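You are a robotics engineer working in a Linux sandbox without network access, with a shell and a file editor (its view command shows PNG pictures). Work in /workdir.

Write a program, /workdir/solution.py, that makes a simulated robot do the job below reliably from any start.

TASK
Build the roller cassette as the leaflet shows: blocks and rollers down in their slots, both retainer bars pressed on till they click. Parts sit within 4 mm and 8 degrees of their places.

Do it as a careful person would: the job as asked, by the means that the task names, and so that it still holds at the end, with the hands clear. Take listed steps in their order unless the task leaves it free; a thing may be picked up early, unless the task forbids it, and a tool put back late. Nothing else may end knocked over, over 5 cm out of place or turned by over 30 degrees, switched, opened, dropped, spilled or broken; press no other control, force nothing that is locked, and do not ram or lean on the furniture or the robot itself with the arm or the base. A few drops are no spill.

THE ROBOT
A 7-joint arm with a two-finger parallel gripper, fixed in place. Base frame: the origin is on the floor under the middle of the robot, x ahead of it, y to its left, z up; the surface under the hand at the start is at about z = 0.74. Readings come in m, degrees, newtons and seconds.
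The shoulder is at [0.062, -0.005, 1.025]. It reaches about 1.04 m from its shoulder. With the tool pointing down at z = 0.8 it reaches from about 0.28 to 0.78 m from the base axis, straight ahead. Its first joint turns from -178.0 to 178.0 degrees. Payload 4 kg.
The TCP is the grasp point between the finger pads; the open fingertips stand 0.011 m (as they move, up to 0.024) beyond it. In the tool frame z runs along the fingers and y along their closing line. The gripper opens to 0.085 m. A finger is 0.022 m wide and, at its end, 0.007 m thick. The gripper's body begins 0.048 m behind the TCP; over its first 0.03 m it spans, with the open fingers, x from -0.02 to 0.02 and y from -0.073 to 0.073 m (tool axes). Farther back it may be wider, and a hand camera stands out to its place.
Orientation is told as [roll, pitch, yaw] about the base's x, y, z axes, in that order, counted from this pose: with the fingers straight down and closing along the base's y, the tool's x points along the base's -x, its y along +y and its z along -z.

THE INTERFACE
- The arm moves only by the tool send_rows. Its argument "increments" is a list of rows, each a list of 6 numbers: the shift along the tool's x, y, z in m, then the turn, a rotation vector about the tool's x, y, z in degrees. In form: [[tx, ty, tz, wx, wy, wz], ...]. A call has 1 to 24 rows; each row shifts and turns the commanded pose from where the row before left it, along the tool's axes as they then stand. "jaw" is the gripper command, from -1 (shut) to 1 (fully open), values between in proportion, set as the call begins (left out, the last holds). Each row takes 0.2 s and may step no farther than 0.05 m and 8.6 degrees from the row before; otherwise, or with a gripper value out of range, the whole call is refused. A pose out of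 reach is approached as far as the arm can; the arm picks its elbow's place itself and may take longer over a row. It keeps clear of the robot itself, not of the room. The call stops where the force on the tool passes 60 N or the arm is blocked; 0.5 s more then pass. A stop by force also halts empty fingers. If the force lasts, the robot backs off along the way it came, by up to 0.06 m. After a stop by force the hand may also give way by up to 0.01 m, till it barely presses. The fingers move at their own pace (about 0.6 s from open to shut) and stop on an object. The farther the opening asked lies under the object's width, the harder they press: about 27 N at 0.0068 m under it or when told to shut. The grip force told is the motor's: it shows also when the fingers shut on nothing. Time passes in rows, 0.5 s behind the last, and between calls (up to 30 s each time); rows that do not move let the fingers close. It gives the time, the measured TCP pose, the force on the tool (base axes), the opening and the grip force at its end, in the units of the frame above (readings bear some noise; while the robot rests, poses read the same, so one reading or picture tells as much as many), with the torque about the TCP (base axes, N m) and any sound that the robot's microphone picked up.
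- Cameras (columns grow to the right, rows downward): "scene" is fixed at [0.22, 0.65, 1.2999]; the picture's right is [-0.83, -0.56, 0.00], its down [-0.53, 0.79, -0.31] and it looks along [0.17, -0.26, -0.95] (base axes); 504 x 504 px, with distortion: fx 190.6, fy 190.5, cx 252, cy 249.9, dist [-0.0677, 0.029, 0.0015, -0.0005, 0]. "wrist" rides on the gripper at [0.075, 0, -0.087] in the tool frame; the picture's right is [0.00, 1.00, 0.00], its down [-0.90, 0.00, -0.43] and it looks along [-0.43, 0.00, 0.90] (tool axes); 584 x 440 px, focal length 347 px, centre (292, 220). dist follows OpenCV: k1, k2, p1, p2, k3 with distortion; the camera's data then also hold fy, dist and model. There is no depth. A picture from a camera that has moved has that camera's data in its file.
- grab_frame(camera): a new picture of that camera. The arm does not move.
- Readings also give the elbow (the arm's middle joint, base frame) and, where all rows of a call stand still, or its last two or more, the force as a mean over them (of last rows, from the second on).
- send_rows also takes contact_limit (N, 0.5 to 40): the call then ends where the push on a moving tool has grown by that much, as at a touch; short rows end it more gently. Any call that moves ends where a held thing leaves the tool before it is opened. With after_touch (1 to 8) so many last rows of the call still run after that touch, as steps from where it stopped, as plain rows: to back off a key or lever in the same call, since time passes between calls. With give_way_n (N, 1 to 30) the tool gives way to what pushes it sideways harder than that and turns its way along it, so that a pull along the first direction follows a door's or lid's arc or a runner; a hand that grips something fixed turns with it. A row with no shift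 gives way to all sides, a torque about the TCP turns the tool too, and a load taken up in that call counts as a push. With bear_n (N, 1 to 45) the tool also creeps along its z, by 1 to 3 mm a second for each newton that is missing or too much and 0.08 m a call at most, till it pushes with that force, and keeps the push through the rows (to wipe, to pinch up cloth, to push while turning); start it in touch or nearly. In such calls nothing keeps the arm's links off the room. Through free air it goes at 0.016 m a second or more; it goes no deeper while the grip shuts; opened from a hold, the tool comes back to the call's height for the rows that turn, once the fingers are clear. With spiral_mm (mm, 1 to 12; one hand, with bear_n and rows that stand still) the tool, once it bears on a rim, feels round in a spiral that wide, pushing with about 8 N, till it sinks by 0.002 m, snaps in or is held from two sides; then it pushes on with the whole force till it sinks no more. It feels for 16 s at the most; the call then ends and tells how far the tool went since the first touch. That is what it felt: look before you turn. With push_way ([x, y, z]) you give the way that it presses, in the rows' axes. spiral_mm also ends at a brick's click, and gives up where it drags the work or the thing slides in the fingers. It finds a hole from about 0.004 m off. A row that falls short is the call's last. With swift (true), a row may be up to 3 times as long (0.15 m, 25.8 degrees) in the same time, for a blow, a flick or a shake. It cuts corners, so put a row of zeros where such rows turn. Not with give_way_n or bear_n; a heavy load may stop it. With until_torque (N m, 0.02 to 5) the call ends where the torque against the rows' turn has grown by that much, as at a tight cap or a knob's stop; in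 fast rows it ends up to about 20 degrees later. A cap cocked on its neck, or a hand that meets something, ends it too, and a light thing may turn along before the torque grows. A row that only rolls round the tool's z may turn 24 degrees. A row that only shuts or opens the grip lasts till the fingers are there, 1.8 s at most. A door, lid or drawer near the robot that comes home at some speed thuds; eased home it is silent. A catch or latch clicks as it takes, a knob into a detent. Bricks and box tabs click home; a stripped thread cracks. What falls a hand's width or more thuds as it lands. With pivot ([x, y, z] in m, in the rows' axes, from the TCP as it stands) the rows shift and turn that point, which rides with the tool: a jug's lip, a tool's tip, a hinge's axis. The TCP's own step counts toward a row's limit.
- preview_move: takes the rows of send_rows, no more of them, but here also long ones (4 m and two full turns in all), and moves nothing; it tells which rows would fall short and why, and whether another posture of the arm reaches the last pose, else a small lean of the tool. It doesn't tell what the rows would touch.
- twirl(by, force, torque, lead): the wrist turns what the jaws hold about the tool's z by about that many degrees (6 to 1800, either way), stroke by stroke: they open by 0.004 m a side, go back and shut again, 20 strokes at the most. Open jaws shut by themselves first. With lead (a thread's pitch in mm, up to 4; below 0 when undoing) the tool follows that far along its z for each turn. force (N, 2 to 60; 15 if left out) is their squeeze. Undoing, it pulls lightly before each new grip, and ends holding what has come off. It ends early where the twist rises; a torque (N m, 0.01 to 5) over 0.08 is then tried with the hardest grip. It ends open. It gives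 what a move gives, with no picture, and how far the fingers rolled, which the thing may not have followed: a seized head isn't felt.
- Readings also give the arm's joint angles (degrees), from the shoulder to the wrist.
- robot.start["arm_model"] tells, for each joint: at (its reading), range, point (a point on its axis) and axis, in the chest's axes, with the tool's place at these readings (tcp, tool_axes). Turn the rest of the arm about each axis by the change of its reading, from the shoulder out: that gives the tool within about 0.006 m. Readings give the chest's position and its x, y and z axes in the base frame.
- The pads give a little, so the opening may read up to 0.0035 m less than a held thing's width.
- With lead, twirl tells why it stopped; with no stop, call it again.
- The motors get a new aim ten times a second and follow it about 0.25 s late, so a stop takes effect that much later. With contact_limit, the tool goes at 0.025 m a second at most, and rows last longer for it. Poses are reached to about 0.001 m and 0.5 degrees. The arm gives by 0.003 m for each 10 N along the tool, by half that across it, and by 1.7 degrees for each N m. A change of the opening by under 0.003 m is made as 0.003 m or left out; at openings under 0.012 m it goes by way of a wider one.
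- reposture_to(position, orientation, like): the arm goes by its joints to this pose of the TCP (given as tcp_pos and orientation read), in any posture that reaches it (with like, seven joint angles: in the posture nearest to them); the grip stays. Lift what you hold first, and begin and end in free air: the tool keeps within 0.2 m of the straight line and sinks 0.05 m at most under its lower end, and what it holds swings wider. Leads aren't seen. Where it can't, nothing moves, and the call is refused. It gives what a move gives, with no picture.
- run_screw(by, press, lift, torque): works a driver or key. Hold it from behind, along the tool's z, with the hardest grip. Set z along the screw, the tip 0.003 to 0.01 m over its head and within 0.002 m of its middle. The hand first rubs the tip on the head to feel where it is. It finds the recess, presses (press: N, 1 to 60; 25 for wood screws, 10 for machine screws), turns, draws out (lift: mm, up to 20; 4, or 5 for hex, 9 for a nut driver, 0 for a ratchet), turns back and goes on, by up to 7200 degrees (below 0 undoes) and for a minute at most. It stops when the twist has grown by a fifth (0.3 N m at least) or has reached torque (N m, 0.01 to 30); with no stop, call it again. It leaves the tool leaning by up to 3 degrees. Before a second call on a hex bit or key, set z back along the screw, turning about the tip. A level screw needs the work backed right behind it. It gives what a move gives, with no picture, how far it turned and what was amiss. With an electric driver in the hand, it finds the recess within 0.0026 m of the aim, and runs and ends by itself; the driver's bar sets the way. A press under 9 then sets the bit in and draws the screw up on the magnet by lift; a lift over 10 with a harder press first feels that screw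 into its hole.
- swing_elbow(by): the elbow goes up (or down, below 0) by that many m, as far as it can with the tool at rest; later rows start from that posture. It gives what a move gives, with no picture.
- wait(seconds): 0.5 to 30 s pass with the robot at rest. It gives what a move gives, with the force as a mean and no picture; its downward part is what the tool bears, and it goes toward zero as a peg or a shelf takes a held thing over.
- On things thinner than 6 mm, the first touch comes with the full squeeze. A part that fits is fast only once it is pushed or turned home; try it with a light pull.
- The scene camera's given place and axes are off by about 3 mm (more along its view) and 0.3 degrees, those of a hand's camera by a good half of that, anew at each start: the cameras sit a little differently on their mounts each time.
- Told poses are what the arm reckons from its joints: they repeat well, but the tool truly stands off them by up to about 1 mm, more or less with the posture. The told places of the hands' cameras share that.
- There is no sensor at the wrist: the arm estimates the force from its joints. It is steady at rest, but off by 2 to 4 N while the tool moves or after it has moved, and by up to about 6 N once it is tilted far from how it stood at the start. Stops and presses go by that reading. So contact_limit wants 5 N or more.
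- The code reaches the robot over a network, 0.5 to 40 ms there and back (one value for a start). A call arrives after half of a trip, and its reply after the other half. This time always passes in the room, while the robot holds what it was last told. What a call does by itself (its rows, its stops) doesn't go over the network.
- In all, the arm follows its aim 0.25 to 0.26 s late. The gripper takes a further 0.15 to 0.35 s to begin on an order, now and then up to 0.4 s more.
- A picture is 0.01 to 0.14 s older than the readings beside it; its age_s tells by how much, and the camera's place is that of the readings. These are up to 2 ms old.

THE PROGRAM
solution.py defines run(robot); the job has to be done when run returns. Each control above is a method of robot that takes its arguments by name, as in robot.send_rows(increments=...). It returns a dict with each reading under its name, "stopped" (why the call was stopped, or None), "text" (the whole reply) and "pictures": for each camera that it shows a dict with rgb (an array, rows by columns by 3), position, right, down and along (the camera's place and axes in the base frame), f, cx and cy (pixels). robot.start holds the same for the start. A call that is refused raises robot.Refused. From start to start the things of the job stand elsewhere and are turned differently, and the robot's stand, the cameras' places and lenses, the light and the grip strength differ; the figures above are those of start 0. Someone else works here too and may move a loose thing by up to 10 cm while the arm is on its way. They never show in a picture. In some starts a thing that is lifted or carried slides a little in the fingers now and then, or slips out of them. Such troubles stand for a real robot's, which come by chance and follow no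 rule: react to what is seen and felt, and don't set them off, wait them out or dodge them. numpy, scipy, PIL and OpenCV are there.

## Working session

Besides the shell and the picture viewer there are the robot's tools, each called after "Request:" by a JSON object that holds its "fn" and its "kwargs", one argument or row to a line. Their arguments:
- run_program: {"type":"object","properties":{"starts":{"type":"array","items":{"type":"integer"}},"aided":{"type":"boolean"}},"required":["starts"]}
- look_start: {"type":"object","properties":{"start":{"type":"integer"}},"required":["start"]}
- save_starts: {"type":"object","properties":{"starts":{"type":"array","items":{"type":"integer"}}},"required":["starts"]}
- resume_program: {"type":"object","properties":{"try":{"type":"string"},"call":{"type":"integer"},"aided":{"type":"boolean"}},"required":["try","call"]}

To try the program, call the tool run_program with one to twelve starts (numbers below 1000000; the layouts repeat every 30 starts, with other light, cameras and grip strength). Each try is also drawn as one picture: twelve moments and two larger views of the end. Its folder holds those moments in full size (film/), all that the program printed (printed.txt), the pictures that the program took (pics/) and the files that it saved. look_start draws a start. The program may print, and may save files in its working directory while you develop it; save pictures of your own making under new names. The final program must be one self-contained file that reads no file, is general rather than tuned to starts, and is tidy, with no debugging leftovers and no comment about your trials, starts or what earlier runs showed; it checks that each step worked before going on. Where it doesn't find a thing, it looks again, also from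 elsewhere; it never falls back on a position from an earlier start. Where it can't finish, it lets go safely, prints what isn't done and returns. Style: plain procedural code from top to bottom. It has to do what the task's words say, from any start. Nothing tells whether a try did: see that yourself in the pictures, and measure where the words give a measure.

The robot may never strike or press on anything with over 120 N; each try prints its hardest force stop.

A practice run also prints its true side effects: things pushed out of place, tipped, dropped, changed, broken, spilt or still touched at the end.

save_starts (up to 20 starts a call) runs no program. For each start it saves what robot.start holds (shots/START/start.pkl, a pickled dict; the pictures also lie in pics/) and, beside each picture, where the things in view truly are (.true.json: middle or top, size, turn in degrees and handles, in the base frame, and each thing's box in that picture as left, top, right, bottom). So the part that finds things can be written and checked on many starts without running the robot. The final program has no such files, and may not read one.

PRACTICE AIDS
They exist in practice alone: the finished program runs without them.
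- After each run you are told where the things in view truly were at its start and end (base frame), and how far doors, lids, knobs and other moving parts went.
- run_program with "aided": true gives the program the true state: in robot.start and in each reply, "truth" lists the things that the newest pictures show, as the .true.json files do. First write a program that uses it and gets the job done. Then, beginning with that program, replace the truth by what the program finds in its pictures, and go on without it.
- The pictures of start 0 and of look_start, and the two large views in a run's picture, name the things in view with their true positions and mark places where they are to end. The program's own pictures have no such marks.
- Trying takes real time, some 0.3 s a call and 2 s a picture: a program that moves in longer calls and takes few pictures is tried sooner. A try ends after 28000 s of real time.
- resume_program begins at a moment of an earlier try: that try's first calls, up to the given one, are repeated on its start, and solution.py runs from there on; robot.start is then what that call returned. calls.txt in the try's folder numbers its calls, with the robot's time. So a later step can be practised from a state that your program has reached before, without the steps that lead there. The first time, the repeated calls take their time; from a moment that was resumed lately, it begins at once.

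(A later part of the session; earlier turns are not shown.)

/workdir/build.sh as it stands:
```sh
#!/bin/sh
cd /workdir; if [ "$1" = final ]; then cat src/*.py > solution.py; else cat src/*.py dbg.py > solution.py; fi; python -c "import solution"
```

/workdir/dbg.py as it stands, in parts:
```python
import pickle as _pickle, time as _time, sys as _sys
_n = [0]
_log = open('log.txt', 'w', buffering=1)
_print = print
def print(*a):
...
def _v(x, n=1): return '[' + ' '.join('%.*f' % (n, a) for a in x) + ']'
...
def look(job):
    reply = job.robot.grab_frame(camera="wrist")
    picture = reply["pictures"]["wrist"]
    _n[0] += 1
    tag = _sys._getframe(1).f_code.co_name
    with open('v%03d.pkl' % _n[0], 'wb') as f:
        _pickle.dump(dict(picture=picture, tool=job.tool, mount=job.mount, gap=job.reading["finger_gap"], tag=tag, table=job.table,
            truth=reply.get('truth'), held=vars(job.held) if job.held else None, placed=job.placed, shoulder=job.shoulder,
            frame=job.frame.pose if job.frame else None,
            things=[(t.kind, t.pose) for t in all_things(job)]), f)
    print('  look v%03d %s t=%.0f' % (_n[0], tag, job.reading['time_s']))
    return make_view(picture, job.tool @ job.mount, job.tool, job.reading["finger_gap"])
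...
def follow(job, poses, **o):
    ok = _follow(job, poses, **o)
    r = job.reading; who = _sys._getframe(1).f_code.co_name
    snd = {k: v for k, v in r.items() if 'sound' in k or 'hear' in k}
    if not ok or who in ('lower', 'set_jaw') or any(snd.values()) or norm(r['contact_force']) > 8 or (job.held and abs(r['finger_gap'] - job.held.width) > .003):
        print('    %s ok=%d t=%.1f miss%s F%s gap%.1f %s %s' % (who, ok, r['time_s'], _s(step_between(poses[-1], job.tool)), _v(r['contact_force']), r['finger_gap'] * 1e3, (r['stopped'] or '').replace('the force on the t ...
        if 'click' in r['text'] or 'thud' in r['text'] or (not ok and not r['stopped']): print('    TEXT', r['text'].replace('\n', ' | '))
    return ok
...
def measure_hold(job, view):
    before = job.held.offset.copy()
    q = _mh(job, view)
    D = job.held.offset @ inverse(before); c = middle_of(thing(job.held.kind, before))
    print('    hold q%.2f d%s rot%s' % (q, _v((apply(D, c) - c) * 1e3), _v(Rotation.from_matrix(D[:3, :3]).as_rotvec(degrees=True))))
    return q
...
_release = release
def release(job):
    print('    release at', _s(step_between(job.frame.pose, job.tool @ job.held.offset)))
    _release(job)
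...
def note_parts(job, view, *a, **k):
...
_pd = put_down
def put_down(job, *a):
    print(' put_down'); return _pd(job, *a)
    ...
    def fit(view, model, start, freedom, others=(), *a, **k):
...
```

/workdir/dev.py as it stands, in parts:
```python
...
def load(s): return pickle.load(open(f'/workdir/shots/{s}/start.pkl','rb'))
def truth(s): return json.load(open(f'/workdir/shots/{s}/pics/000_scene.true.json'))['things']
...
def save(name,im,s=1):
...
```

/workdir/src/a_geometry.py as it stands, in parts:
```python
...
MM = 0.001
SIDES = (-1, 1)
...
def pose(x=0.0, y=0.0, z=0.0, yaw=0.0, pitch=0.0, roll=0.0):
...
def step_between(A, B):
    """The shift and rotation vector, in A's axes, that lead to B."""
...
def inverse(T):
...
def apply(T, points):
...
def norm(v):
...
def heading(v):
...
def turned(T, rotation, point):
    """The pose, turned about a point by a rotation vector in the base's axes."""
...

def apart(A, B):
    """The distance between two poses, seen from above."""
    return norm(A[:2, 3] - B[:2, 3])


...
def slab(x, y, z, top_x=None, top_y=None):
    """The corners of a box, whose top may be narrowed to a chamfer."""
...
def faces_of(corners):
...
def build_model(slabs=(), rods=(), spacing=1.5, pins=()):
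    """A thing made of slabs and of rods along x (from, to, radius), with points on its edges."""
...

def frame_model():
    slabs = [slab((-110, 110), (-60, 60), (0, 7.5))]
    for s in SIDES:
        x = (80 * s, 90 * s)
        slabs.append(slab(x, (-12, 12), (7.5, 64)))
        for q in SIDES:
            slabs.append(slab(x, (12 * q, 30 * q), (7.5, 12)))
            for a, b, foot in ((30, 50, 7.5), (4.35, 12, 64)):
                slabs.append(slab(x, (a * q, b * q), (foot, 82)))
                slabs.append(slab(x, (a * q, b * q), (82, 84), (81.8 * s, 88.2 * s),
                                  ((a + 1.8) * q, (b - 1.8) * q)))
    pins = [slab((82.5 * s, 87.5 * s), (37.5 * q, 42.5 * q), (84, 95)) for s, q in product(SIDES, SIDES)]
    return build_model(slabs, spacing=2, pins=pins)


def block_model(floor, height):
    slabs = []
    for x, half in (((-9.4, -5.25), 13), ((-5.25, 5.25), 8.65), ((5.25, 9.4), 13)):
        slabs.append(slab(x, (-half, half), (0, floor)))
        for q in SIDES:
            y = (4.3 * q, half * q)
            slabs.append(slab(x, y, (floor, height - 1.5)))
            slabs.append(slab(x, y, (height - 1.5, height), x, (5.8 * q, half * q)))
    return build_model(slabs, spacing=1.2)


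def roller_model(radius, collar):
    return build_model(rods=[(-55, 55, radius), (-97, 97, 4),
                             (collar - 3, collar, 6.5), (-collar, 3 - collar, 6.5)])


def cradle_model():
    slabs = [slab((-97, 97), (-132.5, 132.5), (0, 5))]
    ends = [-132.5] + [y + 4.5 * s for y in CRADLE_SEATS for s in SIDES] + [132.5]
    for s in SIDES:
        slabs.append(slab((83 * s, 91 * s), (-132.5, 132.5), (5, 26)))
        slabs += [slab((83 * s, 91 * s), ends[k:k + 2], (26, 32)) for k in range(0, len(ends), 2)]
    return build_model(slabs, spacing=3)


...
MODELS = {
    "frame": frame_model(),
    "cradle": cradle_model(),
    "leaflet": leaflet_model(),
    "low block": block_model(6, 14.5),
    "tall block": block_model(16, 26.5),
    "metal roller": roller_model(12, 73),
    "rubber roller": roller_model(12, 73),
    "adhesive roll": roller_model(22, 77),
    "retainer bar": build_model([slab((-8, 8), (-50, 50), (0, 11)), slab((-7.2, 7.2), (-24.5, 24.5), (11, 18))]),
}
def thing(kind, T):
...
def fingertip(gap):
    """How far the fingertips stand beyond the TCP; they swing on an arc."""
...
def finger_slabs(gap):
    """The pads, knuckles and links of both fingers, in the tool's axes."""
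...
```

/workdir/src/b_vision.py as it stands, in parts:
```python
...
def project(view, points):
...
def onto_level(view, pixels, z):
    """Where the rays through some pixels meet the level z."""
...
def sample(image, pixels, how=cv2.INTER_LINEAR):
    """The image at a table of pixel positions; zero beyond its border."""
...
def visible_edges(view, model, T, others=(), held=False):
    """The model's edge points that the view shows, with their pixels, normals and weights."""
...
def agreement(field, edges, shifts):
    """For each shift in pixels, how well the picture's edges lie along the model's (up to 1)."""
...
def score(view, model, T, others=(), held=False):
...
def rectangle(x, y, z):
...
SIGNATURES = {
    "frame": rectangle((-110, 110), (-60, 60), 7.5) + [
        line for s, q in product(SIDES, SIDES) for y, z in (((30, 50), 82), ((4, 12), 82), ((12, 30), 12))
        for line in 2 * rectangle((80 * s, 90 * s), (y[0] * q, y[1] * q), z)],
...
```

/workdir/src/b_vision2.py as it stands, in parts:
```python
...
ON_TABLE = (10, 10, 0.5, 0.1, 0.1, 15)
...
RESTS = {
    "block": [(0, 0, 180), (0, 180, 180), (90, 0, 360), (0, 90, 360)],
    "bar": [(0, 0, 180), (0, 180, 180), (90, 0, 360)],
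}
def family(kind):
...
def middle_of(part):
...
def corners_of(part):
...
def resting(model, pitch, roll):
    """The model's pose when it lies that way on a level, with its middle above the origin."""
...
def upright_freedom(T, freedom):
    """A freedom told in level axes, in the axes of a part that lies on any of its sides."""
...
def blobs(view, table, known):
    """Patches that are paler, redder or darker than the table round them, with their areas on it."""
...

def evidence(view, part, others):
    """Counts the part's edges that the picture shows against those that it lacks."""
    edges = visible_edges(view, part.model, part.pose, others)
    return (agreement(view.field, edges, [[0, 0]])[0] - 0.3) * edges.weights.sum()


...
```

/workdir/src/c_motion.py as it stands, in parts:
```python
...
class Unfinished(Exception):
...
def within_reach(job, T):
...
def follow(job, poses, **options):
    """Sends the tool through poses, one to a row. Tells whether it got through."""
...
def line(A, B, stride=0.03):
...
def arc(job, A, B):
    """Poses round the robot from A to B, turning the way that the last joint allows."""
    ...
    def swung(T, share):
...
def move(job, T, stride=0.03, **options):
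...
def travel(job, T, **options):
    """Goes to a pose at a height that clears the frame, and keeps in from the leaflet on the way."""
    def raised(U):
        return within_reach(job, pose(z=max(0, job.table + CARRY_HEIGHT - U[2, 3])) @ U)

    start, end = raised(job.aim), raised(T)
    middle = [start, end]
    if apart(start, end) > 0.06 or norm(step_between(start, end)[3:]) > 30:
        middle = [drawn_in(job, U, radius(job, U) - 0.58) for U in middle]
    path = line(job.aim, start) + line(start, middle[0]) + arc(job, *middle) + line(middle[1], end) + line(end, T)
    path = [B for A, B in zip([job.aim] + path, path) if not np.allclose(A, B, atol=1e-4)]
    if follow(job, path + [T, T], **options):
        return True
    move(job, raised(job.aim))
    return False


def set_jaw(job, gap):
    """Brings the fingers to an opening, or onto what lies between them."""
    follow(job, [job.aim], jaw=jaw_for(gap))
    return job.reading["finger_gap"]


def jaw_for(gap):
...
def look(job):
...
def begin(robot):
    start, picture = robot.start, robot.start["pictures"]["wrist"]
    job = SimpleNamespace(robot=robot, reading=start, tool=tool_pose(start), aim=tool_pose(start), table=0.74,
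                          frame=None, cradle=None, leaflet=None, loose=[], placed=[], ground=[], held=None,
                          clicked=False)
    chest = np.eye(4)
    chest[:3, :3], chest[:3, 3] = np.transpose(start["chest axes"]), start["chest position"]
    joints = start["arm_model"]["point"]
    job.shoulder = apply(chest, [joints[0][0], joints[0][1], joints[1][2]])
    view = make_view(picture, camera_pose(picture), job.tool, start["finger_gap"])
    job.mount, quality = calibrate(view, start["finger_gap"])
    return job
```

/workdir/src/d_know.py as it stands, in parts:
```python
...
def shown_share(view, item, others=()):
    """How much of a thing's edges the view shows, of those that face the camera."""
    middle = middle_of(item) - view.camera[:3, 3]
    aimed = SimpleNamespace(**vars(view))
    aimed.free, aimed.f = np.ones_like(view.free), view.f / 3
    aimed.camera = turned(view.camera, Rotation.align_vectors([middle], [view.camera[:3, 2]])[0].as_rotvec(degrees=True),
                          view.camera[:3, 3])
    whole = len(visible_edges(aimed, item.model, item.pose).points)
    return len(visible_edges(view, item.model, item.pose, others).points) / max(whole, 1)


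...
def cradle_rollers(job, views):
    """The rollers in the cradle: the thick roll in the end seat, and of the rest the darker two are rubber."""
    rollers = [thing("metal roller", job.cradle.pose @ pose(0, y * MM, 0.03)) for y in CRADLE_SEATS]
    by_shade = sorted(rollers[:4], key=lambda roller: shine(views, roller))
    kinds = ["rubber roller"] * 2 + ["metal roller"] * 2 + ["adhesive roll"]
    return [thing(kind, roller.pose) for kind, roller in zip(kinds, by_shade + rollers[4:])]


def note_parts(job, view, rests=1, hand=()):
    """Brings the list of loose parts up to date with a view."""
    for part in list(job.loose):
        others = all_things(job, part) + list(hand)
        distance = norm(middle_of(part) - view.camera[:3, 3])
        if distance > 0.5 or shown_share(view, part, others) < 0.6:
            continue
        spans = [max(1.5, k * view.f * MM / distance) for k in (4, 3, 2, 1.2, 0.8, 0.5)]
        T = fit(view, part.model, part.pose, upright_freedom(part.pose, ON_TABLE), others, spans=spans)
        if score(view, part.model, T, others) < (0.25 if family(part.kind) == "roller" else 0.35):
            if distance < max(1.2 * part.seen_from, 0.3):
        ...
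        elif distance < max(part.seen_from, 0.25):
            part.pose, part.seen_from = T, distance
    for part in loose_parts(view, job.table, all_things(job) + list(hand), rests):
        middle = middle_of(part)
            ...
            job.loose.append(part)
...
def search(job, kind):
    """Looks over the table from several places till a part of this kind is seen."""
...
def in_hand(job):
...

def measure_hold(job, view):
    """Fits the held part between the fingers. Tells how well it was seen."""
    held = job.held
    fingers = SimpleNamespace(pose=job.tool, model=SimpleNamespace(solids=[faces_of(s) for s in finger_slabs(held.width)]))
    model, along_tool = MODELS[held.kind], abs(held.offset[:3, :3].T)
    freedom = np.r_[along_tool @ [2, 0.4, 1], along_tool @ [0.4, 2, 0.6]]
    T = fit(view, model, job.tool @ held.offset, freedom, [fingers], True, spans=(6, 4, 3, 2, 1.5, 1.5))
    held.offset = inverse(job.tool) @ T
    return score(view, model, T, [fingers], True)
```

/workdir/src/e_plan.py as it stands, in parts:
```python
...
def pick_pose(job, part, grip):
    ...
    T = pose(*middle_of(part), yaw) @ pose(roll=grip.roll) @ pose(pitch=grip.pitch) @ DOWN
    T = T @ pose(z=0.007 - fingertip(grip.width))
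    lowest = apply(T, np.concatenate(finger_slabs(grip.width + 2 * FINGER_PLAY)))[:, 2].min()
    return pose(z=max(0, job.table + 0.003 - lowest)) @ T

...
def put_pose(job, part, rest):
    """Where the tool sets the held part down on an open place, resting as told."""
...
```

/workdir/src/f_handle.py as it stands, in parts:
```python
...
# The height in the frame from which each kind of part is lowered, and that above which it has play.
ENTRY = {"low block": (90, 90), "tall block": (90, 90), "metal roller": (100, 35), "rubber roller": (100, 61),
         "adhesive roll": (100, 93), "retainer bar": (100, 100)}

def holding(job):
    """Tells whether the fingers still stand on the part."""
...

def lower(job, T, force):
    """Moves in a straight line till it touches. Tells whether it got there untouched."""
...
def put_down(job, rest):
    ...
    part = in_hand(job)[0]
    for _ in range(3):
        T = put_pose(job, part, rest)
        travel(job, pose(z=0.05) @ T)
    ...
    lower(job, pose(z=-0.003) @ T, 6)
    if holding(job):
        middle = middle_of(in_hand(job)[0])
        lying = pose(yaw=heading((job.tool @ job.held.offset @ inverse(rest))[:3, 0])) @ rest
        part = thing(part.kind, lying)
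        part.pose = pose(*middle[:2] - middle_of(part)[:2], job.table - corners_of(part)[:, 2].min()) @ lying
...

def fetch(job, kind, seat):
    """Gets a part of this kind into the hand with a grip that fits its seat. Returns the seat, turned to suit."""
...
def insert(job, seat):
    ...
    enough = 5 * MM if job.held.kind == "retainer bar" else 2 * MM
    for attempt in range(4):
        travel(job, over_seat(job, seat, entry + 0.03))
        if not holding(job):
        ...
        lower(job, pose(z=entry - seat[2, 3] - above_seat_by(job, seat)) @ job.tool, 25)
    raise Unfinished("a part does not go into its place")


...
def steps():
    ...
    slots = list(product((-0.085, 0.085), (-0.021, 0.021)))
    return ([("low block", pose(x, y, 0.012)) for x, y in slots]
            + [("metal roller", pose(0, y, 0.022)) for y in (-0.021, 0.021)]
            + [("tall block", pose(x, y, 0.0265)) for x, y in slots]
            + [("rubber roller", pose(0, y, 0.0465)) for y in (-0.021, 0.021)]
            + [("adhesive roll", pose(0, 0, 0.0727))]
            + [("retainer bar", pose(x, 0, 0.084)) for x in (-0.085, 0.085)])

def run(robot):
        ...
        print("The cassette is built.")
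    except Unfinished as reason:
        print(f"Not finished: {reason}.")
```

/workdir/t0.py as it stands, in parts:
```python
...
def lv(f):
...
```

View /workdir/tmp/m.png

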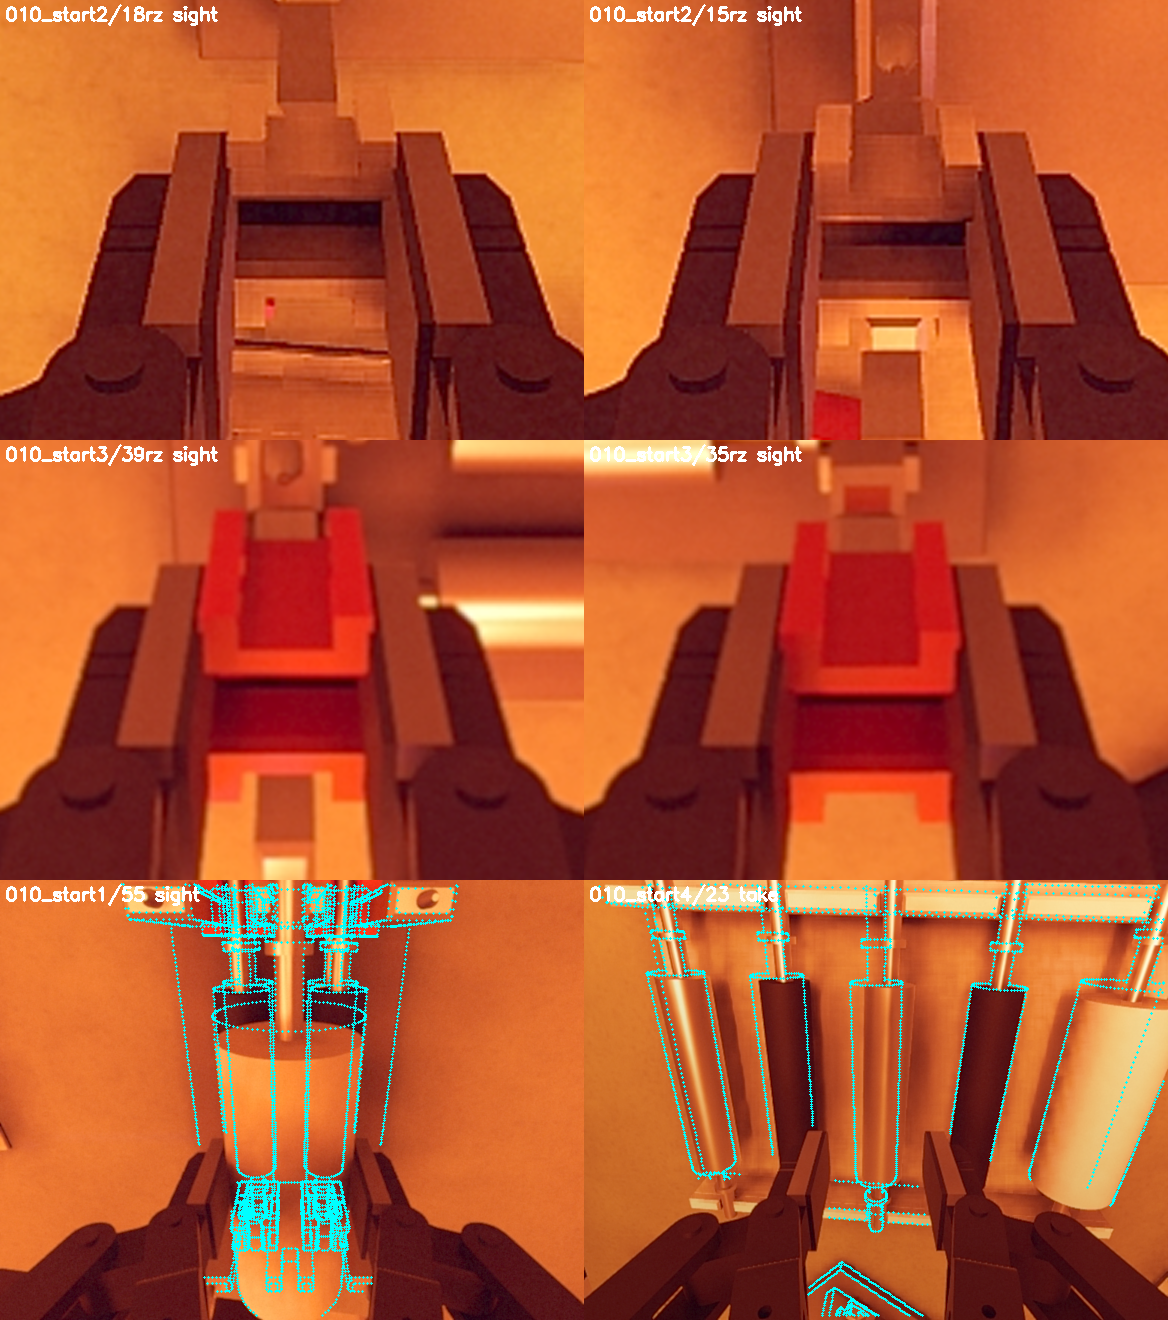

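```bash
cd /workdir && cat > t7.py <<'EOF'
from t0 import *
# rectify rollers (in the cradle) onto their axis level, to read dimensions
ims=[]
for run,n,kind in (('009_start8',41,'adhesive roll'),('010_start0',None,'adhesive roll'),('009_start8',20,'metal roller'),('009_start8',35,'rubber roller')):
    if n is None:
        import re; t=open(f'runs/{run}/log.txt').read(); n=int(re.search(r'take adhesive.*\n\s+look v(\d+)',t).group(1))
    v=lv(f'runs/{run}/v{n:03d}.pkl')
    P=min([T for k,T in v.d['things'] if k==kind],key=lambda T:apart(T,v.tool))
    P=fit(v,MODELS[kind],P,ON_TABLE,spans=(8,6,4,3,2,1.5))
    if (inverse(P)@v.camera)[0,3]<0: P=P@pose(yaw=180)
    x,y=np.meshgrid(np.arange(-110,110,1/6),np.arange(-28,28,1/6))
    px=project(v,apply(P,np.dstack([x,y,0*x])*MM)); im=sample(v.image,px,cv2.INTER_CUBIC); im=(255*(im.clip(0)/255)**.7).clip(0,255).astype(np.uint8).copy()
    for k in range(-110,110,5):
        c=int((k+110)*6); cv2.line(im,(c,0),(c,14 if k%10==0 else 7),(0,255,255),1)
        if k%10==0: cv2.putText(im,str(k),(c-12,28),0,.4,(0,255,255),1)
    ims.append(im[:, :])
save('m',np.vstack(ims[:3]))
EOF
python t7.py; sed -n 1,200p geo.py | head -60
```

```text
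from dev import *
from scipy.spatial.transform import Rotation as Rot
from scipy.optimize import least_squares
from scipy.ndimage import map_coordinates, gaussian_filter
EDG=[(0,1),(1,2),(2,3),(3,0),(4,5),(5,6),(6,7),(7,4),(0,4),(1,5),(2,6),(3,7)]
FAC=[(0,1,2),(4,5,6),(0,1,5),(1,2,6),(2,3,7),(3,0,4)]
def hexa(x,y,z,xt=None,yt=None):
    xt=x if xt is None else xt; yt=y if yt is None else yt
    return np.array([[x[0],y[0],z[0]],[x[1],y[0],z[0]],[x[1],y[1],z[0]],[x[0],y[1],z[0]],[xt[0],yt[0],z[1]],[xt[1],yt[0],z[1]],[xt[1],yt[1],z[1]],[xt[0],yt[1],z[1]]],float)/1000
def planes(V):
    out=[]
    for a,b,c in FAC:
        n=np.cross(V[b]-V[a],V[c]-V[a]); n/=np.linalg.norm(n)
        if n@(V.mean(0)-V[a])>0: n=-n
        out.append([*n,n@V[a]])
    return np.array(out)
def inside(PL,P,eps=1e-7):
    return ((np.einsum('kfj,nj->nkf',PL[...,:3],P)-PL[...,3])<eps).all(2).any(1)
def samples(parts,step=.0015):
    PL=np.array([planes(V) for V in parts]); idx=[]
    for k,V in enumerate(parts):
        for a,b in EDG:
            L=np.linalg.norm(V[b]-V[a]); n=int(max(0,L-.001)/step+.5)
            for t in (.0005+(np.arange(n)+.5)/max(n,1)*(L-.001))/L: idx.append((k,a,b,t))
    idx=np.array(idx); P,T=pts(parts,idx)
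    U=np.cross(T,[.31,.57,.76]); U/=np.linalg.norm(U,axis=1)[:,None]; W=np.cross(T,U)
    cnt=sum(inside(PL,P+1e-4*(U*np.cos(a)+W*np.sin(a))).astype(int) for a in np.arange(24)*np.pi/12)
    keep=(abs(cnt-12)>1)&(cnt<23)
    return idx[keep],PL
def pts(parts,idx):
    V=np.array(parts); k,a,b=idx[:,:3].T.astype(int); t=idx[:,3:]
    T=V[k,b]-V[k,a]
    return V[k,a]+T*t, T/np.linalg.norm(T,axis=1)[:,None]
def hidden(PL,P,C,eps=5e-5):
    D=C-P; num=PL[...,3]-eps-np.einsum('kfj,nj->nkf',PL[...,:3],P); den=np.einsum('kfj,nj->nkf',PL[...,:3],D)
    den=np.where(abs(den)<1e-12,1e-12,den); t=num/den
    t0=np.where(den<0,t,0).max(2).clip(0); t1=np.where(den>0,t,1).min(2)
    return (t0<t1).any(1)
def camRC(p,cal=np.zeros(6)):
    R=np.array([p['right'],p['down'],p['along']]).T; u,s,v=np.linalg.svd(R); R=u@v
    return R@Rot.from_rotvec(cal[3:6]).as_matrix(), p['position']+R@cal[:3]
def prj(p,R,C,P,df=0,dc=0):
    Q=(P-C)@R
    return Q[:,:2]/Q[:,2:]*(p['f']+df)+[p['cx']+dc,p['cy']+dc]
def measure(im,uv,n,rad,thr=6):
    s=np.arange(-rad-1,rad+1.01,.5); t=np.stack([-n[:,1],n[:,0]],1)
    prof=0
    for k in (-1,0,1):
        q=uv[:,None]+s[None,:,None]*n[:,None]+k*t[:,None]
        prof=prof+cv2.remap(im,q[...,0].astype(np.float32),q[...,1].astype(np.float32),cv2.INTER_CUBIC,borderMode=cv2.BORDER_REPLICATE)/3
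    g=np.linalg.norm(prof[:,2:]-prof[:,:-2],axis=2); s=s[1:-1]
    pk=(g[:,1:-1]>=g[:,:-2])&(g[:,1:-1]>g[:,2:])
    sc=pk*np.sqrt(g[:,1:-1])*np.exp(-.5*(s[1:-1]/(.6*rad))**2); j=sc.argmax(1)+1; i=np.arange(len(j))
    a,b,c=g[i,j-1],g[i,j],g[i,j+1]
    off=s[j]+.25*(a-c)/np.minimum(a-2*b+c,-1e-6)
    return off,np.where(sc.max(1)>0,b,0)
def Rz(a): return Rot.from_euler('z',a).as_matrix()
def fingmask(uv):
    return ~((uv[:,1]>265)&(abs(uv[:,0]-292)>112))&(uv[:,0]>6)&(uv[:,0]<578)&(uv[:,1]>6)&(uv[:,1]<434)
def bundle(build,g0,pics,pose0,cal0,free_cal=True,rads=(6,4,3,2,2,1.5,1.5),view_sig=.0003,dc=-.5,show=None,free_dc=False):
```

View /workdir/tmp/m.png

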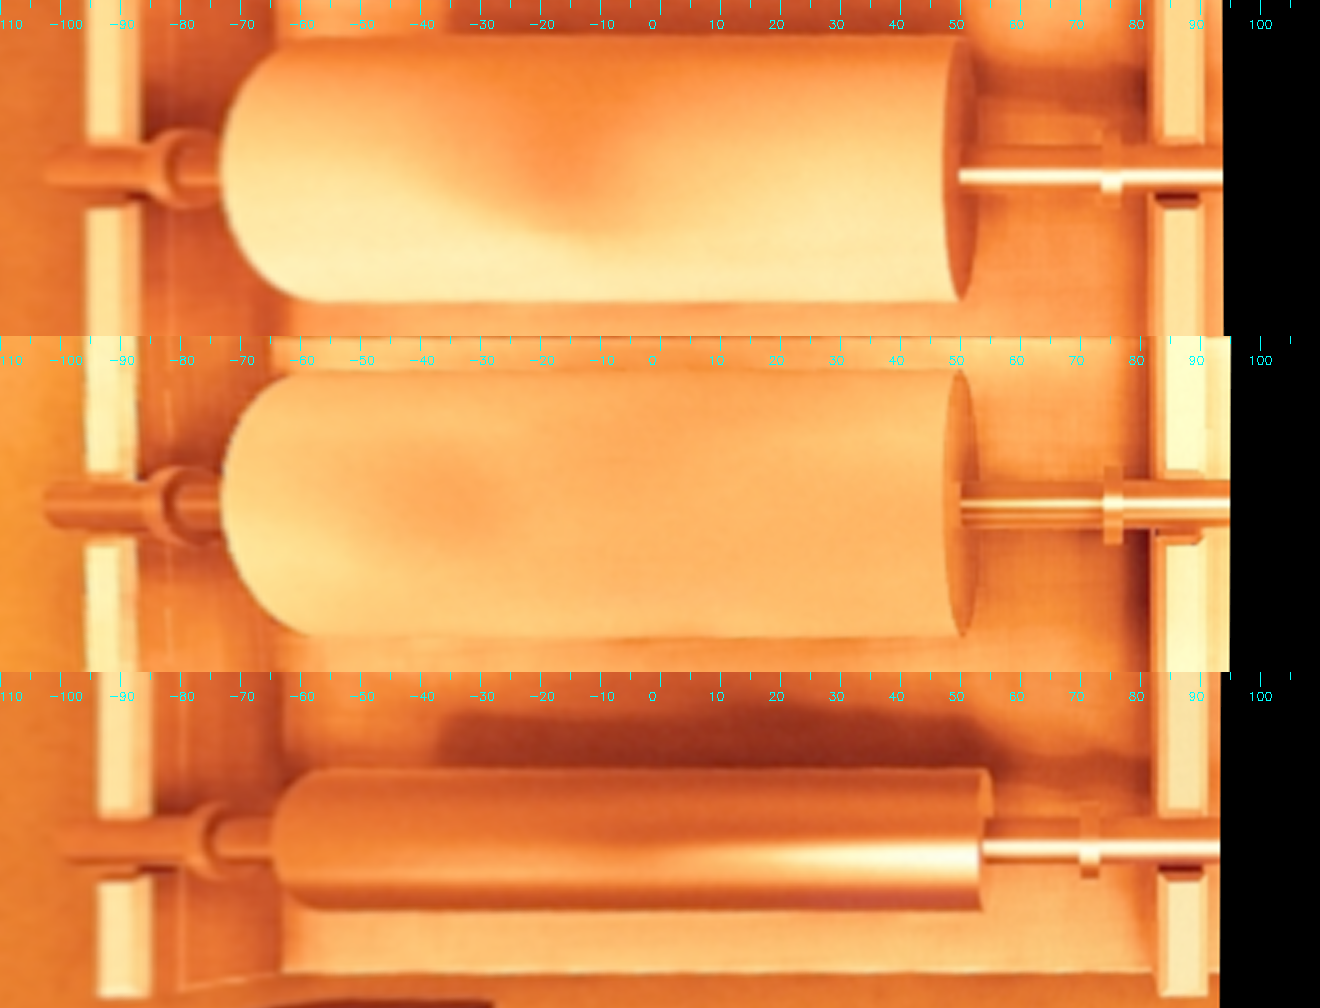

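```bash
cd /workdir && cat > t8.py <<'EOF'
from t0 import *
import sys
kind=sys.argv[1]
def roller(p): return build_model(rods=[(-p['half'],p['half'],p['r']),(-p['end'],p['end'],p['shaft']),(p['c0'],p['c1'],p['cr']),(-p['c1'],-p['c0'],p['cr'])])
def bar(p): return build_model([slab((-p['w'],p['w']),(-p['l'],p['l']),(0,p['h'])),slab((-p['rw'],p['rw']),(-p['rl'],p['rl']),(p['h'],p['H']))])
def block(p):
    slabs=[]
    for x,half in (((-p['w'],-p['g']),p['l']),((-p['g'],p['g']),p['web']),((p['g'],p['w']),p['l'])):
        slabs.append(slab(x,(-half,half),(0,p['floor'])))
        for q in SIDES:
            y=(p['n']*q,half*q); slabs.append(slab(x,y,(p['floor'],p['H']-p['ch']))); slabs.append(slab(x,y,(p['H']-p['ch'],p['H']),x,((p['n']+p['ch'])*q,half*q)))
    return build_model(slabs,spacing=1.2)
P0={'adhesive roll':(roller,dict(half=52,r=22,end=97,shaft=4,c0=75,c1=78,cr=6.5)),
 'metal roller':(roller,dict(half=54.5,r=12,end=97,shaft=4,c0=70,c1=73,cr=6.5)),
 'rubber roller':(roller,dict(half=54.5,r=12,end=97,shaft=4,c0=70,c1=73,cr=6.5)),
 'retainer bar':(bar,dict(w=8,l=50,h=11,rw=7.2,rl=24.5,H=18)),
 'low block':(block,dict(w=9.4,g=5.25,l=13,web=8.65,floor=6,H=14.5,n=4.3,ch=1.5)),
 'tall block':(block,dict(w=9.4,g=5.25,l=13,web=8.65,floor=16,H=26.5,n=4.3,ch=1.5))}
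mk,p=P0[kind]; obs=[]; M=mk(p)
for f in sorted(glob.glob('runs/009_*/v*.pkl')+glob.glob('runs/010_*/v*.pkl')):
    d=pickle.load(open(f,'rb'))
    if d['tag']=='take':
        c=[T for k,T in d['things'] if k==kind and apart(T,d['tool'])<(.07 if 'roll' in kind else .03) and T[2,3]<.775 and T[2,3]>(.765 if 'roll' in kind else 0) and (T[2,3]<.745 or 'roll' in kind)]
        if not c: continue
        v=lv(f); T=c[0].copy(); T[2,3]=.770 if 'roll' in kind else .74
        T=max((fit(v,M,T@pose(x,y),(10,10,.2,.1,.1,15),spans=(6,4,3,2,1.5)) for x in (-.003,0,.003) for y in (-.003,0,.003)),key=lambda T:score(v,M,T))
        if score(v,M,T)>.4: obs.append([v,T])
obs=obs[::max(1,len(obs)//16)]
print(kind,len(obs))
def ev(p,keep=False):
    M=mk(p); tot=0
    for o in obs:
        T=fit(o[0],M,o[1],(3,3,.01,.01,.01,3),spans=(2,1.5)); tot+=score(o[0],M,T)
        if keep: o[1]=T
    return tot/len(obs)
for it in range(2):
    for k in p:
        st=(1.0 if k in('end','half','rl','l') and it==0 else .5 if it==0 else .25)*(.6 if 'block' in kind else 1)
        xs=np.arange(-2,3)*st; ys=[ev({**p,k:p[k]+x}) for x in xs]
        j=int(np.argmax(ys)); dx=xs[j]
        if 0<j<4: dx+=st*.5*(ys[j-1]-ys[j+1])/(ys[j-1]-2*ys[j]+ys[j+1])
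        p[k]=round(float(p[k]+dx),2); q=ev(p,True)
    print(kind,round(q,3),p)
EOF
(for k in 'adhesive roll' 'metal roller' 'rubber roller'; do python t8.py "$k"; done > tmp/a.txt 2>&1 &  for k in 'retainer bar' 'low block' 'tall block'; do python t8.py "$k"; done > tmp/b.txt 2>&1; wait); cat tmp/a.txt tmp/b.txt
```

```text
adhesive roll 10
adhesive roll 0.72 {'half': 52.01, 'r': 21.57, 'end': 96.82, 'shaft': 3.83, 'c0': 74.85, 'c1': 78.1, 'cr': 6.21}
adhesive roll 0.721 {'half': 51.87, 'r': 21.59, 'end': 96.88, 'shaft': 3.93, 'c0': 74.81, 'c1': 77.98, 'cr': 6.02}
metal roller 13
metal roller 0.624 {'half': 54.49, 'r': 11.74, 'end': 96.21, 'shaft': 3.75, 'c0': 70.01, 'c1': 73.38, 'cr': 6.18}
metal roller 0.628 {'half': 54.47, 'r': 11.77, 'end': 96.43, 'shaft': 3.71, 'c0': 70.06, 'c1': 73.45, 'cr': 6.29}
rubber roller 28
rubber roller 0.711 {'half': 54.45, 'r': 11.68, 'end': 96.9, 'shaft': 3.64, 'c0': 69.92, 'c1': 73.19, 'cr': 6.29}
rubber roller 0.722 {'half': 54.59, 'r': 11.68, 'end': 96.4, 'shaft': 3.69, 'c0': 70.04, 'c1': 73.41, 'cr': 6.17}
retainer bar 6
retainer bar 0.699 {'w': 7.92, 'l': 49.29, 'h': 10.39, 'rw': 7.19, 'rl': 24.37, 'H': 17.9}
retainer bar 0.716 {'w': 7.87, 'l': 49.29, 'h': 10.89, 'rw': 7.38, 'rl': 24.4, 'H': 18.02}
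low block 20
low block 0.771 {'w': 9.36, 'g': 5.21, 'l': 12.7, 'web': 8.89, 'floor': 6.4, 'H': 13.9, 'n': 4.17, 'ch': 1.39}
low block 0.776 {'w': 9.36, 'g': 5.17, 'l': 12.82, 'web': 8.72, 'floor': 6.1, 'H': 13.81, 'n': 4.19, 'ch': 1.38}
tall block 27
tall block 0.773 {'w': 9.24, 'g': 5.23, 'l': 12.68, 'web': 8.92, 'floor': 16.6, 'H': 25.9, 'n': 4.2, 'ch': 1.47}
tall block 0.775 {'w': 9.23, 'g': 5.23, 'l': 12.83, 'web': 8.84, 'floor': 16.43, 'H': 25.85, 'n': 4.22, 'ch': 1.56}
```

```bash
cd /workdir && python - <<'EOF'
s=open('src/a_geometry.py').read()
s=s.replace('''def roller_model(radius, collar):
    return build_model(rods=[(-55, 55, radius), (-97, 97, 4),
                             (collar - 3, collar, 6.5), (-collar, 3 - collar, 6.5)])''','''def roller_model(half, radius, collar):
    return build_model(rods=[(-half, half, radius), (-97.3, 97.3, 3.8),
                             (collar - 3.2, collar, 6.3), (-collar, 3.2 - collar, 6.3)])''')
s=s.replace('roller_model(12, 73)','roller_model(55, 11.85, 73.8)').replace('roller_model(22, 77)','roller_model(52.3, 21.85, 78.5)')
s=s.replace('block_model(6, 14.5)','block_model(6.3, 14.2)').replace('block_model(16, 26.5)','block_model(16.6, 26.3)')
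s=s.replace('slab((-8, 8), (-50, 50), (0, 11)), slab((-7.2, 7.2), (-24.5, 24.5), (11, 18))','slab((-8, 8), (-49.8, 49.8), (0, 11)), slab((-7.4, 7.4), (-24.6, 24.6), (11, 18))')
a=s.index('def frame_model'); b=s.index('def block_model')
s=s[:a]+'''def frame_model():
    slabs = [slab((-110, 110), (-60, 60), (0, 9))]
    for s in SIDES:
        x = (80 * s, 90 * s)
        slabs.append(slab(x, (-12, 12), (9, 65.5)))
        for q in SIDES:
            slabs.append(slab(x, (12 * q, 30 * q), (9, 13.5)))
            for a, b, foot in ((30, 50, 9), (4.35, 12, 65.5)):
                slabs.append(slab(x, (a * q, b * q), (foot, 83.5)))
                slabs.append(slab(x, (a * q, b * q), (83.5, 85.5), (81.8 * s, 88.2 * s),
                                  ((a + 1.8) * q, (b - 1.8) * q)))
    pins = [slab((82.5 * s, 87.5 * s), (37.5 * q, 42.5 * q), (85.5, 96)) for s, q in product(SIDES, SIDES)]
    return build_model(slabs, spacing=2, pins=pins)


'''+s[b:]
s=s.replace("(-132.5, 132.5), (0, 5))]","(-132.5, 132.5), (0, 6))]").replace("(-132.5, 132.5), (5, 26))","(-132.5, 132.5), (6, 26))")
open('src/a_geometry.py','w').write(s)
s=open('src/b_vision.py').read()
s=s.replace('rectangle((-110, 110), (-60, 60), 7.5)','rectangle((-110, 110), (-60, 60), 9)').replace('(((30, 50), 82), ((4, 12), 82), ((12, 30), 12))','(((30, 50), 84), ((4, 12), 84), ((12, 30), 13))')
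open('src/b_vision.py','w').write(s)
s=open('src/c_motion.py').read()
s=s.replace('table=0.74,','table=0.7385,')
open('src/c_motion.py','w').write(s)

s=open('src/b_vision2.py').read()
a=s.index('def evidence'); 
s=s[:a]+'''def evidence(view, part, others, held=False):
    """Counts the part's edges that the picture shows against those that it lacks."""
    edges = visible_edges(view, part.model, part.pose, others, held)
    return (agreement(view.field, edges, [[0, 0]])[0] - 0.3) * edges.weights.sum()


def match(view, kind, starts, within, freedom, others, held=False, count=4):
    """The part that best explains the picture, sought from some poses and up to some mm beside them."""
    model = MODELS[kind]
    per_mm = view.f * MM / norm(view.camera[:3, 3] - starts[0][:3, 3])
    soft = cv2.GaussianBlur(view.field, (0, 0), max(0.7, 0.4 * per_mm))
    steps = np.arange(-within, within + 0.1, max(0.8, 1 / per_mm)) * per_mm
    shifts, tries = np.array(list(product(steps, steps))), []
    for T in starts:
        edges = visible_edges(view, model, T, others if held else (), held)
        votes = agreement(soft, edges, shifts)
        middle = middle_of(thing(kind, T))
        moved = onto_level(view, project(view, middle) + shifts[votes.argmax()], middle[2]) - middle
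        tries.append((votes.max() * np.sqrt(edges.weights.sum()), pose(*moved) @ T))
    spans = [max(1.5, k * per_mm) for k in (1.5, 1.2, 0.8, 0.5, 0.5)]
    options = [thing(kind, fit(view, model, T, freedom, others, held, spans))
               for _, T in sorted(tries, key=lambda entry: -entry[0])[:count]]
    for option in options:
        option.quality = score(view, model, option.pose, others, held)
        option.evidence = evidence(view, option, others, held)
    return max(options, key=lambda option: option.quality if held else option.evidence)


def match_lying(view, part, yaws, others):
    """Seeks a part near where it is thought to lie, at these turns about the upright."""
    starts = [turned(part.pose, [0, 0, yaw], middle_of(part)) for yaw in yaws]
    return match(view, part.kind, starts, 8, upright_freedom(part.pose, ON_TABLE), others)


def loose_parts(view, table, known, rests):
    """The blocks and bars that a view shows on the table, apart from the known things."""
    found = []
    for shade, spot, width, length in blobs(view, table, known):
        kind = {"pale": "low block", "red": "tall block", "dark": "retainer bar"}[shade]
        fitting = 10 < width < 40 and 80 < length < 125 if shade == "dark" else 12 < width < 42 and 18 < length < 62
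        if fitting and 0.28 < norm(spot) < 0.98 and norm(spot - view.camera[:2, 3]) < view.camera[2, 3] - table:
            options = [match_lying(view, thing(kind, pose(*spot, table) @ resting(MODELS[kind], pitch, roll)),
                                   range(0, period, 4 if shade == "dark" else 10), known)
                       for pitch, roll, period in RESTS[family(kind)][:rests]]
            part = max(options, key=lambda option: option.evidence)
            if part.quality > 0.42:
                found.append(part)
    return found
'''
open('src/b_vision2.py','w').write(s)

s=open('src/d_know.py').read()
s=s.replace('''        spans = [max(1.5, k * view.f * MM / distance) for k in (4, 3, 2, 1.2, 0.8, 0.5)]
        T = fit(view, part.model, part.pose, upright_freedom(part.pose, ON_TABLE), others, spans=spans)
        if score(view, part.model, T, others) < (0.25 if family(part.kind) == "roller" else 0.35):''','''        seen = match_lying(view, part, (0, -10, 10) if family(part.kind) == "block" else (0, -2, 2, -4, 4), others)
        if seen.quality < (0.3 if family(part.kind) == "roller" else 0.38):''')
s=s.replace("part.pose, part.seen_from = T, distance","part.pose, part.seen_from = seen.pose, distance")
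s=s.replace("pose(0, y * MM, 0.03)","pose(0, y * MM, 0.030)")
a=s.index('def measure_hold')
s=s[:a]+'''def measure_hold(job, view):
    """Fits the held part between the fingers, where it may have slid or swung. Tells how well it was seen."""
    held, part = job.held, in_hand(job)[0]
    fingers = SimpleNamespace(pose=job.tool, model=SimpleNamespace(solids=[faces_of(s) for s in finger_slabs(held.width)]))
    along_tool = abs(held.offset[:3, :3].T)
    freedom = np.r_[along_tool @ [2, 0.4, 1], along_tool @ [0.4, 2, 0.6]]
    swings = np.array([0, -1, 1, -2, 2]) * (6 if family(part.kind) == "block" else 3)
    starts = [pose(z=-sink * MM) @ turned(part.pose, swing * job.tool[:3, 1], middle_of(part))
              for sink, swing in product((0, -4, -2, 2, 4, 6, 8, 10), swings)]
    seen = max((match(view, part.kind, some, 3, freedom, [fingers], True) for some in (starts[:1], starts)),
               key=lambda option: option.quality)
    held.offset = inverse(job.tool) @ seen.pose
    return seen.quality
'''
open('src/d_know.py','w').write(s)

s=open('src/e_plan.py').read()
s=s.replace("T = T @ pose(z=0.007 - fingertip(grip.width))","""T = T @ pose(z=(0.010 if family(part.kind) == "roller" else 0.007) - fingertip(grip.width))""")
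s=s.replace("job.table + 0.003 - lowest","job.table + 0.0025 - lowest")
open('src/e_plan.py','w').write(s)

s=open('src/f_handle.py').read()
s=s.replace('''ENTRY = {"low block": (90, 90), "tall block": (90, 90), "metal roller": (100, 35), "rubber roller": (100, 61),
         "adhesive roll": (100, 93), "retainer bar": (100, 100)}''','''ENTRY = {"low block": (91, 91), "tall block": (91, 91), "metal roller": (101, 36), "rubber roller": (101, 62),
         "adhesive roll": (101, 101), "retainer bar": (101, 101)}''')
for a,b in (('y, 0.012)','y, 0.0135)'),('y, 0.022)','y, 0.0235)'),('y, 0.0265)','y, 0.028)'),('y, 0.0465)','y, 0.048)'),('0, 0.0727)','0, 0.0745)'),('0, 0.084)','0, 0.0855)')): s=s.replace(a,b)
open('src/f_handle.py','w').write(s)
EOF
cat > t9.py <<'EOF'
from t0 import *
import sys
# re-run the in-hand fit on the first sight of every carry
for run in sys.argv[1:]:
  prev=None; out=[]
  for f in sorted(glob.glob(f'runs/{run}/v*.pkl')):
    d=pickle.load(open(f,'rb'))
    if d['tag']=='sight' and prev=='take':
        v=lv(f); job=SimpleNamespace(tool=v.tool,held=SimpleNamespace(**d['held'])); b=job.held.offset.copy(); t=time.time()
        q=measure_hold(job,v); D=job.held.offset@inverse(b); c=middle_of(thing(job.held.kind,b)); e=(apply(D,c)-c)*1e3; r=Rotation.from_matrix(D[:3,:3]).as_rotvec(degrees=True)
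        out.append('%s %s q%.2f x%.1f z%.1f p%.1f'%(f[-7:-4],job.held.kind[:3],q,e[0],e[2],r[1]))
    prev=d['tag']
  print(run,' | '.join(out),'%.1fs'%(time.time()-t))
EOF
python t9.py 010_start1 010_start2 010_start3 010_start5 010_start7
```

```text
010_start1 006 low q0.69 x-1.3 z1.9 p0.0 | 010 low q0.70 x-1.4 z2.5 p-0.4 | 014 low q0.61 x-2.4 z3.1 p-0.1 | 018 low q0.57 x-2.6 z3.5 p1.0 | 022 met q0.55 x-0.7 z1.6 p0.1 | 026 met q0.61 x-0.9 z0.9 p0.3 | 030 tal q0.69 x-1.0 z1.6 p0.8 | 034 tal q0.63 x0.4 z-0.4 p0.5 | 038 tal q0.64 x-1.1 z1.2 p0.3 | 042 tal q0.66 x-0.3 z0.3 p1.1 | 046 rub q0.65 x-1.3 z0.1 p0.5 | 050 rub q0.62 x-0.9 z-0.0 p-0.2 | 054 adh q0.70 x-3.3 z-0.6 p0.2 0.4s
010_start2 006 low q0.69 x-1.5 z2.5 p-0.4 | 010 low q0.67 x-2.1 z2.5 p-0.4 | 014 low q0.69 x-1.7 z2.1 p0.7 | 018 low q0.59 x-0.1 z3.8 p-1.4 0.4s
010_start3 006 low q0.69 x-0.5 z0.8 p0.2 | 010 low q0.66 x-2.6 z2.9 p-1.0 | 014 low q0.74 x-2.0 z3.1 p0.4 | 018 low q0.68 x-2.6 z3.5 p0.6 | 022 met q0.61 x-0.5 z3.0 p-0.1 | 026 met q0.64 x-0.6 z2.3 p0.4 | 030 tal q0.69 x-1.7 z1.9 p-0.4 | 034 tal q0.72 x-1.1 z1.6 p0.1 | 038 tal q0.70 x-1.0 z3.8 p0.2 0.4s
010_start5 006 low q0.66 x-1.4 z2.6 p0.2 | 010 low q0.64 x-1.3 z1.8 p0.2 | 014 low q0.67 x-2.0 z3.0 p-0.2 | 020 low q0.66 x-1.4 z2.2 p0.7 | 024 met q0.54 x-1.0 z0.9 p0.2 | 028 met q0.56 x-0.3 z0.3 p0.2 | 032 tal q0.65 x-1.1 z2.2 p-0.2 | 036 tal q0.66 x-1.5 z2.4 p0.7 | 040 tal q0.65 x-1.7 z1.6 p0.4 | 044 tal q0.66 x-0.9 z0.7 p0.7 | 048 rub q0.61 x-1.4 z0.4 p0.5 | 052 rub q0.72 x-1.2 z0.6 p0.0 | 056 adh q0.74 x2.6 z0.2 p0.5 0.4s
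010_start7 006 low q0.70 x-1.6 z2.1 p-0.2 | 010 low q0.65 x-1.6 z2.6 p-0.3 | 014 low q0.68 x-1.6 z2.3 p-0.0 | 018 low q0.62 x-2.4 z3.0 p-0.6 | 024 met q0.56 x-1.0 z1.0 p0.4 | 028 met q0.63 x-0.4 z0.4 p0.5 | 034 tal q0.65 x-1.2 z1.1 p1.0 | 038 tal q0.69 x-1.4 z1.8 p0.2 | 042 tal q0.67 x-1.2 z2.0 p0.1 | 046 tal q0.69 x-0.9 z1.8 p-0.1 | 056 rub q0.74 x-0.7 z0.3 p0.5 | 060 rub q0.77 x-0.9 z0.3 p0.3 | 064 adh q0.77 x-3.7 z-6.3 p1.6 0.3s
```

```bash
cd /workdir && python - <<'EOF'
s=open('src/d_know.py').read()
a=s.index('def measure_hold')
s=s[:a]+'''def measure_hold(job, view):
    """Fits the held part between the fingers, where it may have slid or swung. Tells how well it was seen."""
    held, part = job.held, in_hand(job)[0]
    fingers = SimpleNamespace(pose=job.tool, model=SimpleNamespace(solids=[faces_of(s) for s in finger_slabs(held.width)]))
    along_tool = abs(held.offset[:3, :3].T)
    freedom = np.r_[along_tool @ [0.4, 0.4, 0.6], along_tool @ [0.4, 1, 0.6]]
    swings = np.array([0, -1, 1, -2, 2]) * (6 if family(part.kind) == "block" else 3)
    slid = [pose(z=-sink * MM) @ turned(part.pose, swing * job.tool[:3, 1], middle_of(part))
            for sink, swing in product(range(-4, 13), swings)]
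    # The camera judges distance poorly, so a change of place is believed only where it explains the picture better.
    options = [(match(view, part.kind, starts, within, freedom, [fingers], True), doubt)
               for starts, within, doubt in (([part.pose], 0, 0), (slid, 0, 0.04), (slid[::2], 5, 0.1))]
    seen, _ = max(options, key=lambda option: option[0].quality - option[1])
    held.offset = inverse(job.tool) @ seen.pose
    return seen.quality
'''
open('src/d_know.py','w').write(s)

s=open('src/c_motion.py').read()
a=s.index('    path = line(job.aim, start)'); b=s.index('def set_jaw')
s=s[:a]+'''    path = line(job.aim, start) + line(start, middle[0]) + arc(job, *middle) + line(middle[1], end)
    path = [B for A, B in zip([job.aim] + path, path) if not np.allclose(A, B, atol=1e-4)]
    if follow(job, path + [end], **options) and lower(job, T, 12):
        return move(job, T)
    move(job, raised(job.aim))
    return False


def lower(job, T, force):
    """Moves in a straight line till it touches. Tells whether it got there untouched."""
    return follow(job, line(job.aim, T, 0.005), contact_limit=force)


'''+s[b:]
open('src/c_motion.py','w').write(s)

s=open('src/f_handle.py').read()
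a=s.index('def lower'); b=s.index('def release')
s=s[:a]+s[b:]
a=s.index('def put_down'); b=s.index('def fetch')
s=s[:a]+'''def laid_down(job, part):
    """The part as it comes to rest on the table."""
    axes = part.pose[:3, :3]
    if family(part.kind) == "roller":
        T = pose(*part.pose[:3, 3], heading(axes[:, 0]))
    else:
        up = max(np.r_[axes.T, -axes.T], key=lambda axis: axis[2])
        T = turned(part.pose, rotation_onto(up, [0, 0, 1]), middle_of(part))
    return thing(part.kind, pose(z=job.table - corners_of(thing(part.kind, T))[:, 2].min()) @ T)


def put_down(job, rest=None):
    """Sets the held part down on an open place of the table, resting as told or else as it is held."""
    part = in_hand(job)[0]
    rest = laid_down(job, part).pose if rest is None else rest
    T = put_pose(job, part, rest)
    for _ in range(3):
        travel(job, pose(z=0.05) @ T)
        if not holding(job):
            return
        view = look(job)
        measure_hold(job, view)
        note_parts(job, view, hand=in_hand(job))
        T = put_pose(job, part, rest)
        if norm(step_between(job.aim, T)[3:]) < 30 and apart(T, job.aim) < 0.03:
            break
    move(job, pose(z=0.03) @ T)
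    lower(job, pose(z=-0.003) @ T, 6)
    if holding(job):
        job.loose.append(laid_down(job, in_hand(job)[0]))
        release(job)


'''+s[b:]
s=s.replace('''    for attempt in range(4):
        travel(job, over_seat''','''    for _ in range(3):
        travel(job, over_seat''')
s=s.replace('''    raise Unfinished("a part does not go into its place")
''','''    if holding(job):
        put_down(job)
    return False
''')
s=s.replace('''    except Unfinished as reason:
''','''    except Unfinished as reason:
        if holding(job):
            put_down(job)
        move(job, within_reach(job, pose(z=job.table + 0.25 - job.aim[2, 3]) @ job.aim))
''')
open('src/f_handle.py','w').write(s)
s=open('src/a_geometry.py').read()
s=s.replace('''def apart(A, B):''','''def rotation_onto(a, b):
    """The rotation vector that turns one direction onto another."""
    return Rotation.align_vectors([b], [a])[0].as_rotvec(degrees=True)


def apart(A, B):''')
open('src/a_geometry.py','w').write(s)
s=open('src/d_know.py').read()
s=s.replace('''turned(view.camera, Rotation.align_vectors([middle], [view.camera[:3, 2]])[0].as_rotvec(degrees=True),
                          view.camera[:3, 3])''','''turned(view.camera, rotation_onto(view.camera[:3, 2], middle), view.camera[:3, 3])''')
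open('src/d_know.py','w').write(s)
s=open('dbg.py').read()
s=s.replace("""    print('    hold q%.2f d%s rot%s' % (q, _v((apply(D, c) - c) * 1e3), _v(Rotation.from_matrix(D[:3, :3]).as_rotvec(degrees=True))))""","""    extra = ''
    if _truth[0]:
        m = middle_of(in_hand(job)[0]); t = min(_truth[0], key=lambda t: norm(np.array(t['centre']) - m))
        extra = 'ERR' + _v(job.tool[:3, :3].T @ (m - t['centre']) * 1e3)
    print('    hold %s q%.2f d%s rot%s %s' % (job.held.kind[:3], q, _v((apply(D, c) - c) * 1e3), _v(Rotation.from_matrix(D[:3, :3]).as_rotvec(degrees=True)), extra))""")
s=s.replace("_n = [0]\n","_n = [0]; _truth = [None]\n").replace("    _n[0] += 1\n","    _n[0] += 1; _truth[0] = reply.get('truth')\n    if isinstance(_truth[0], dict): _truth[0] = _truth[0].get('things')\n")
s=s.replace("if not ok or who in ('lower', 'set_jaw') or","if not ok or (who in ('lower', 'set_jaw') and _sys._getframe(2).f_code.co_name != 'travel') or")
open('dbg.py','w').write(s)
EOF
./build.sh; rm -f log.txt; python -c "
from dev import *
print(truth(0)[1])"
```

```text
{'name': 'low bearing block', 'centre': [0.767, 0.356, 0.747], 'size': [0.019, 0.026, 0.015], 'yaw': -160.0, 'tilt': 0, 'foot_top_z': [0.74, 0.755], 'box': [172, 154, 180, 162]}
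```

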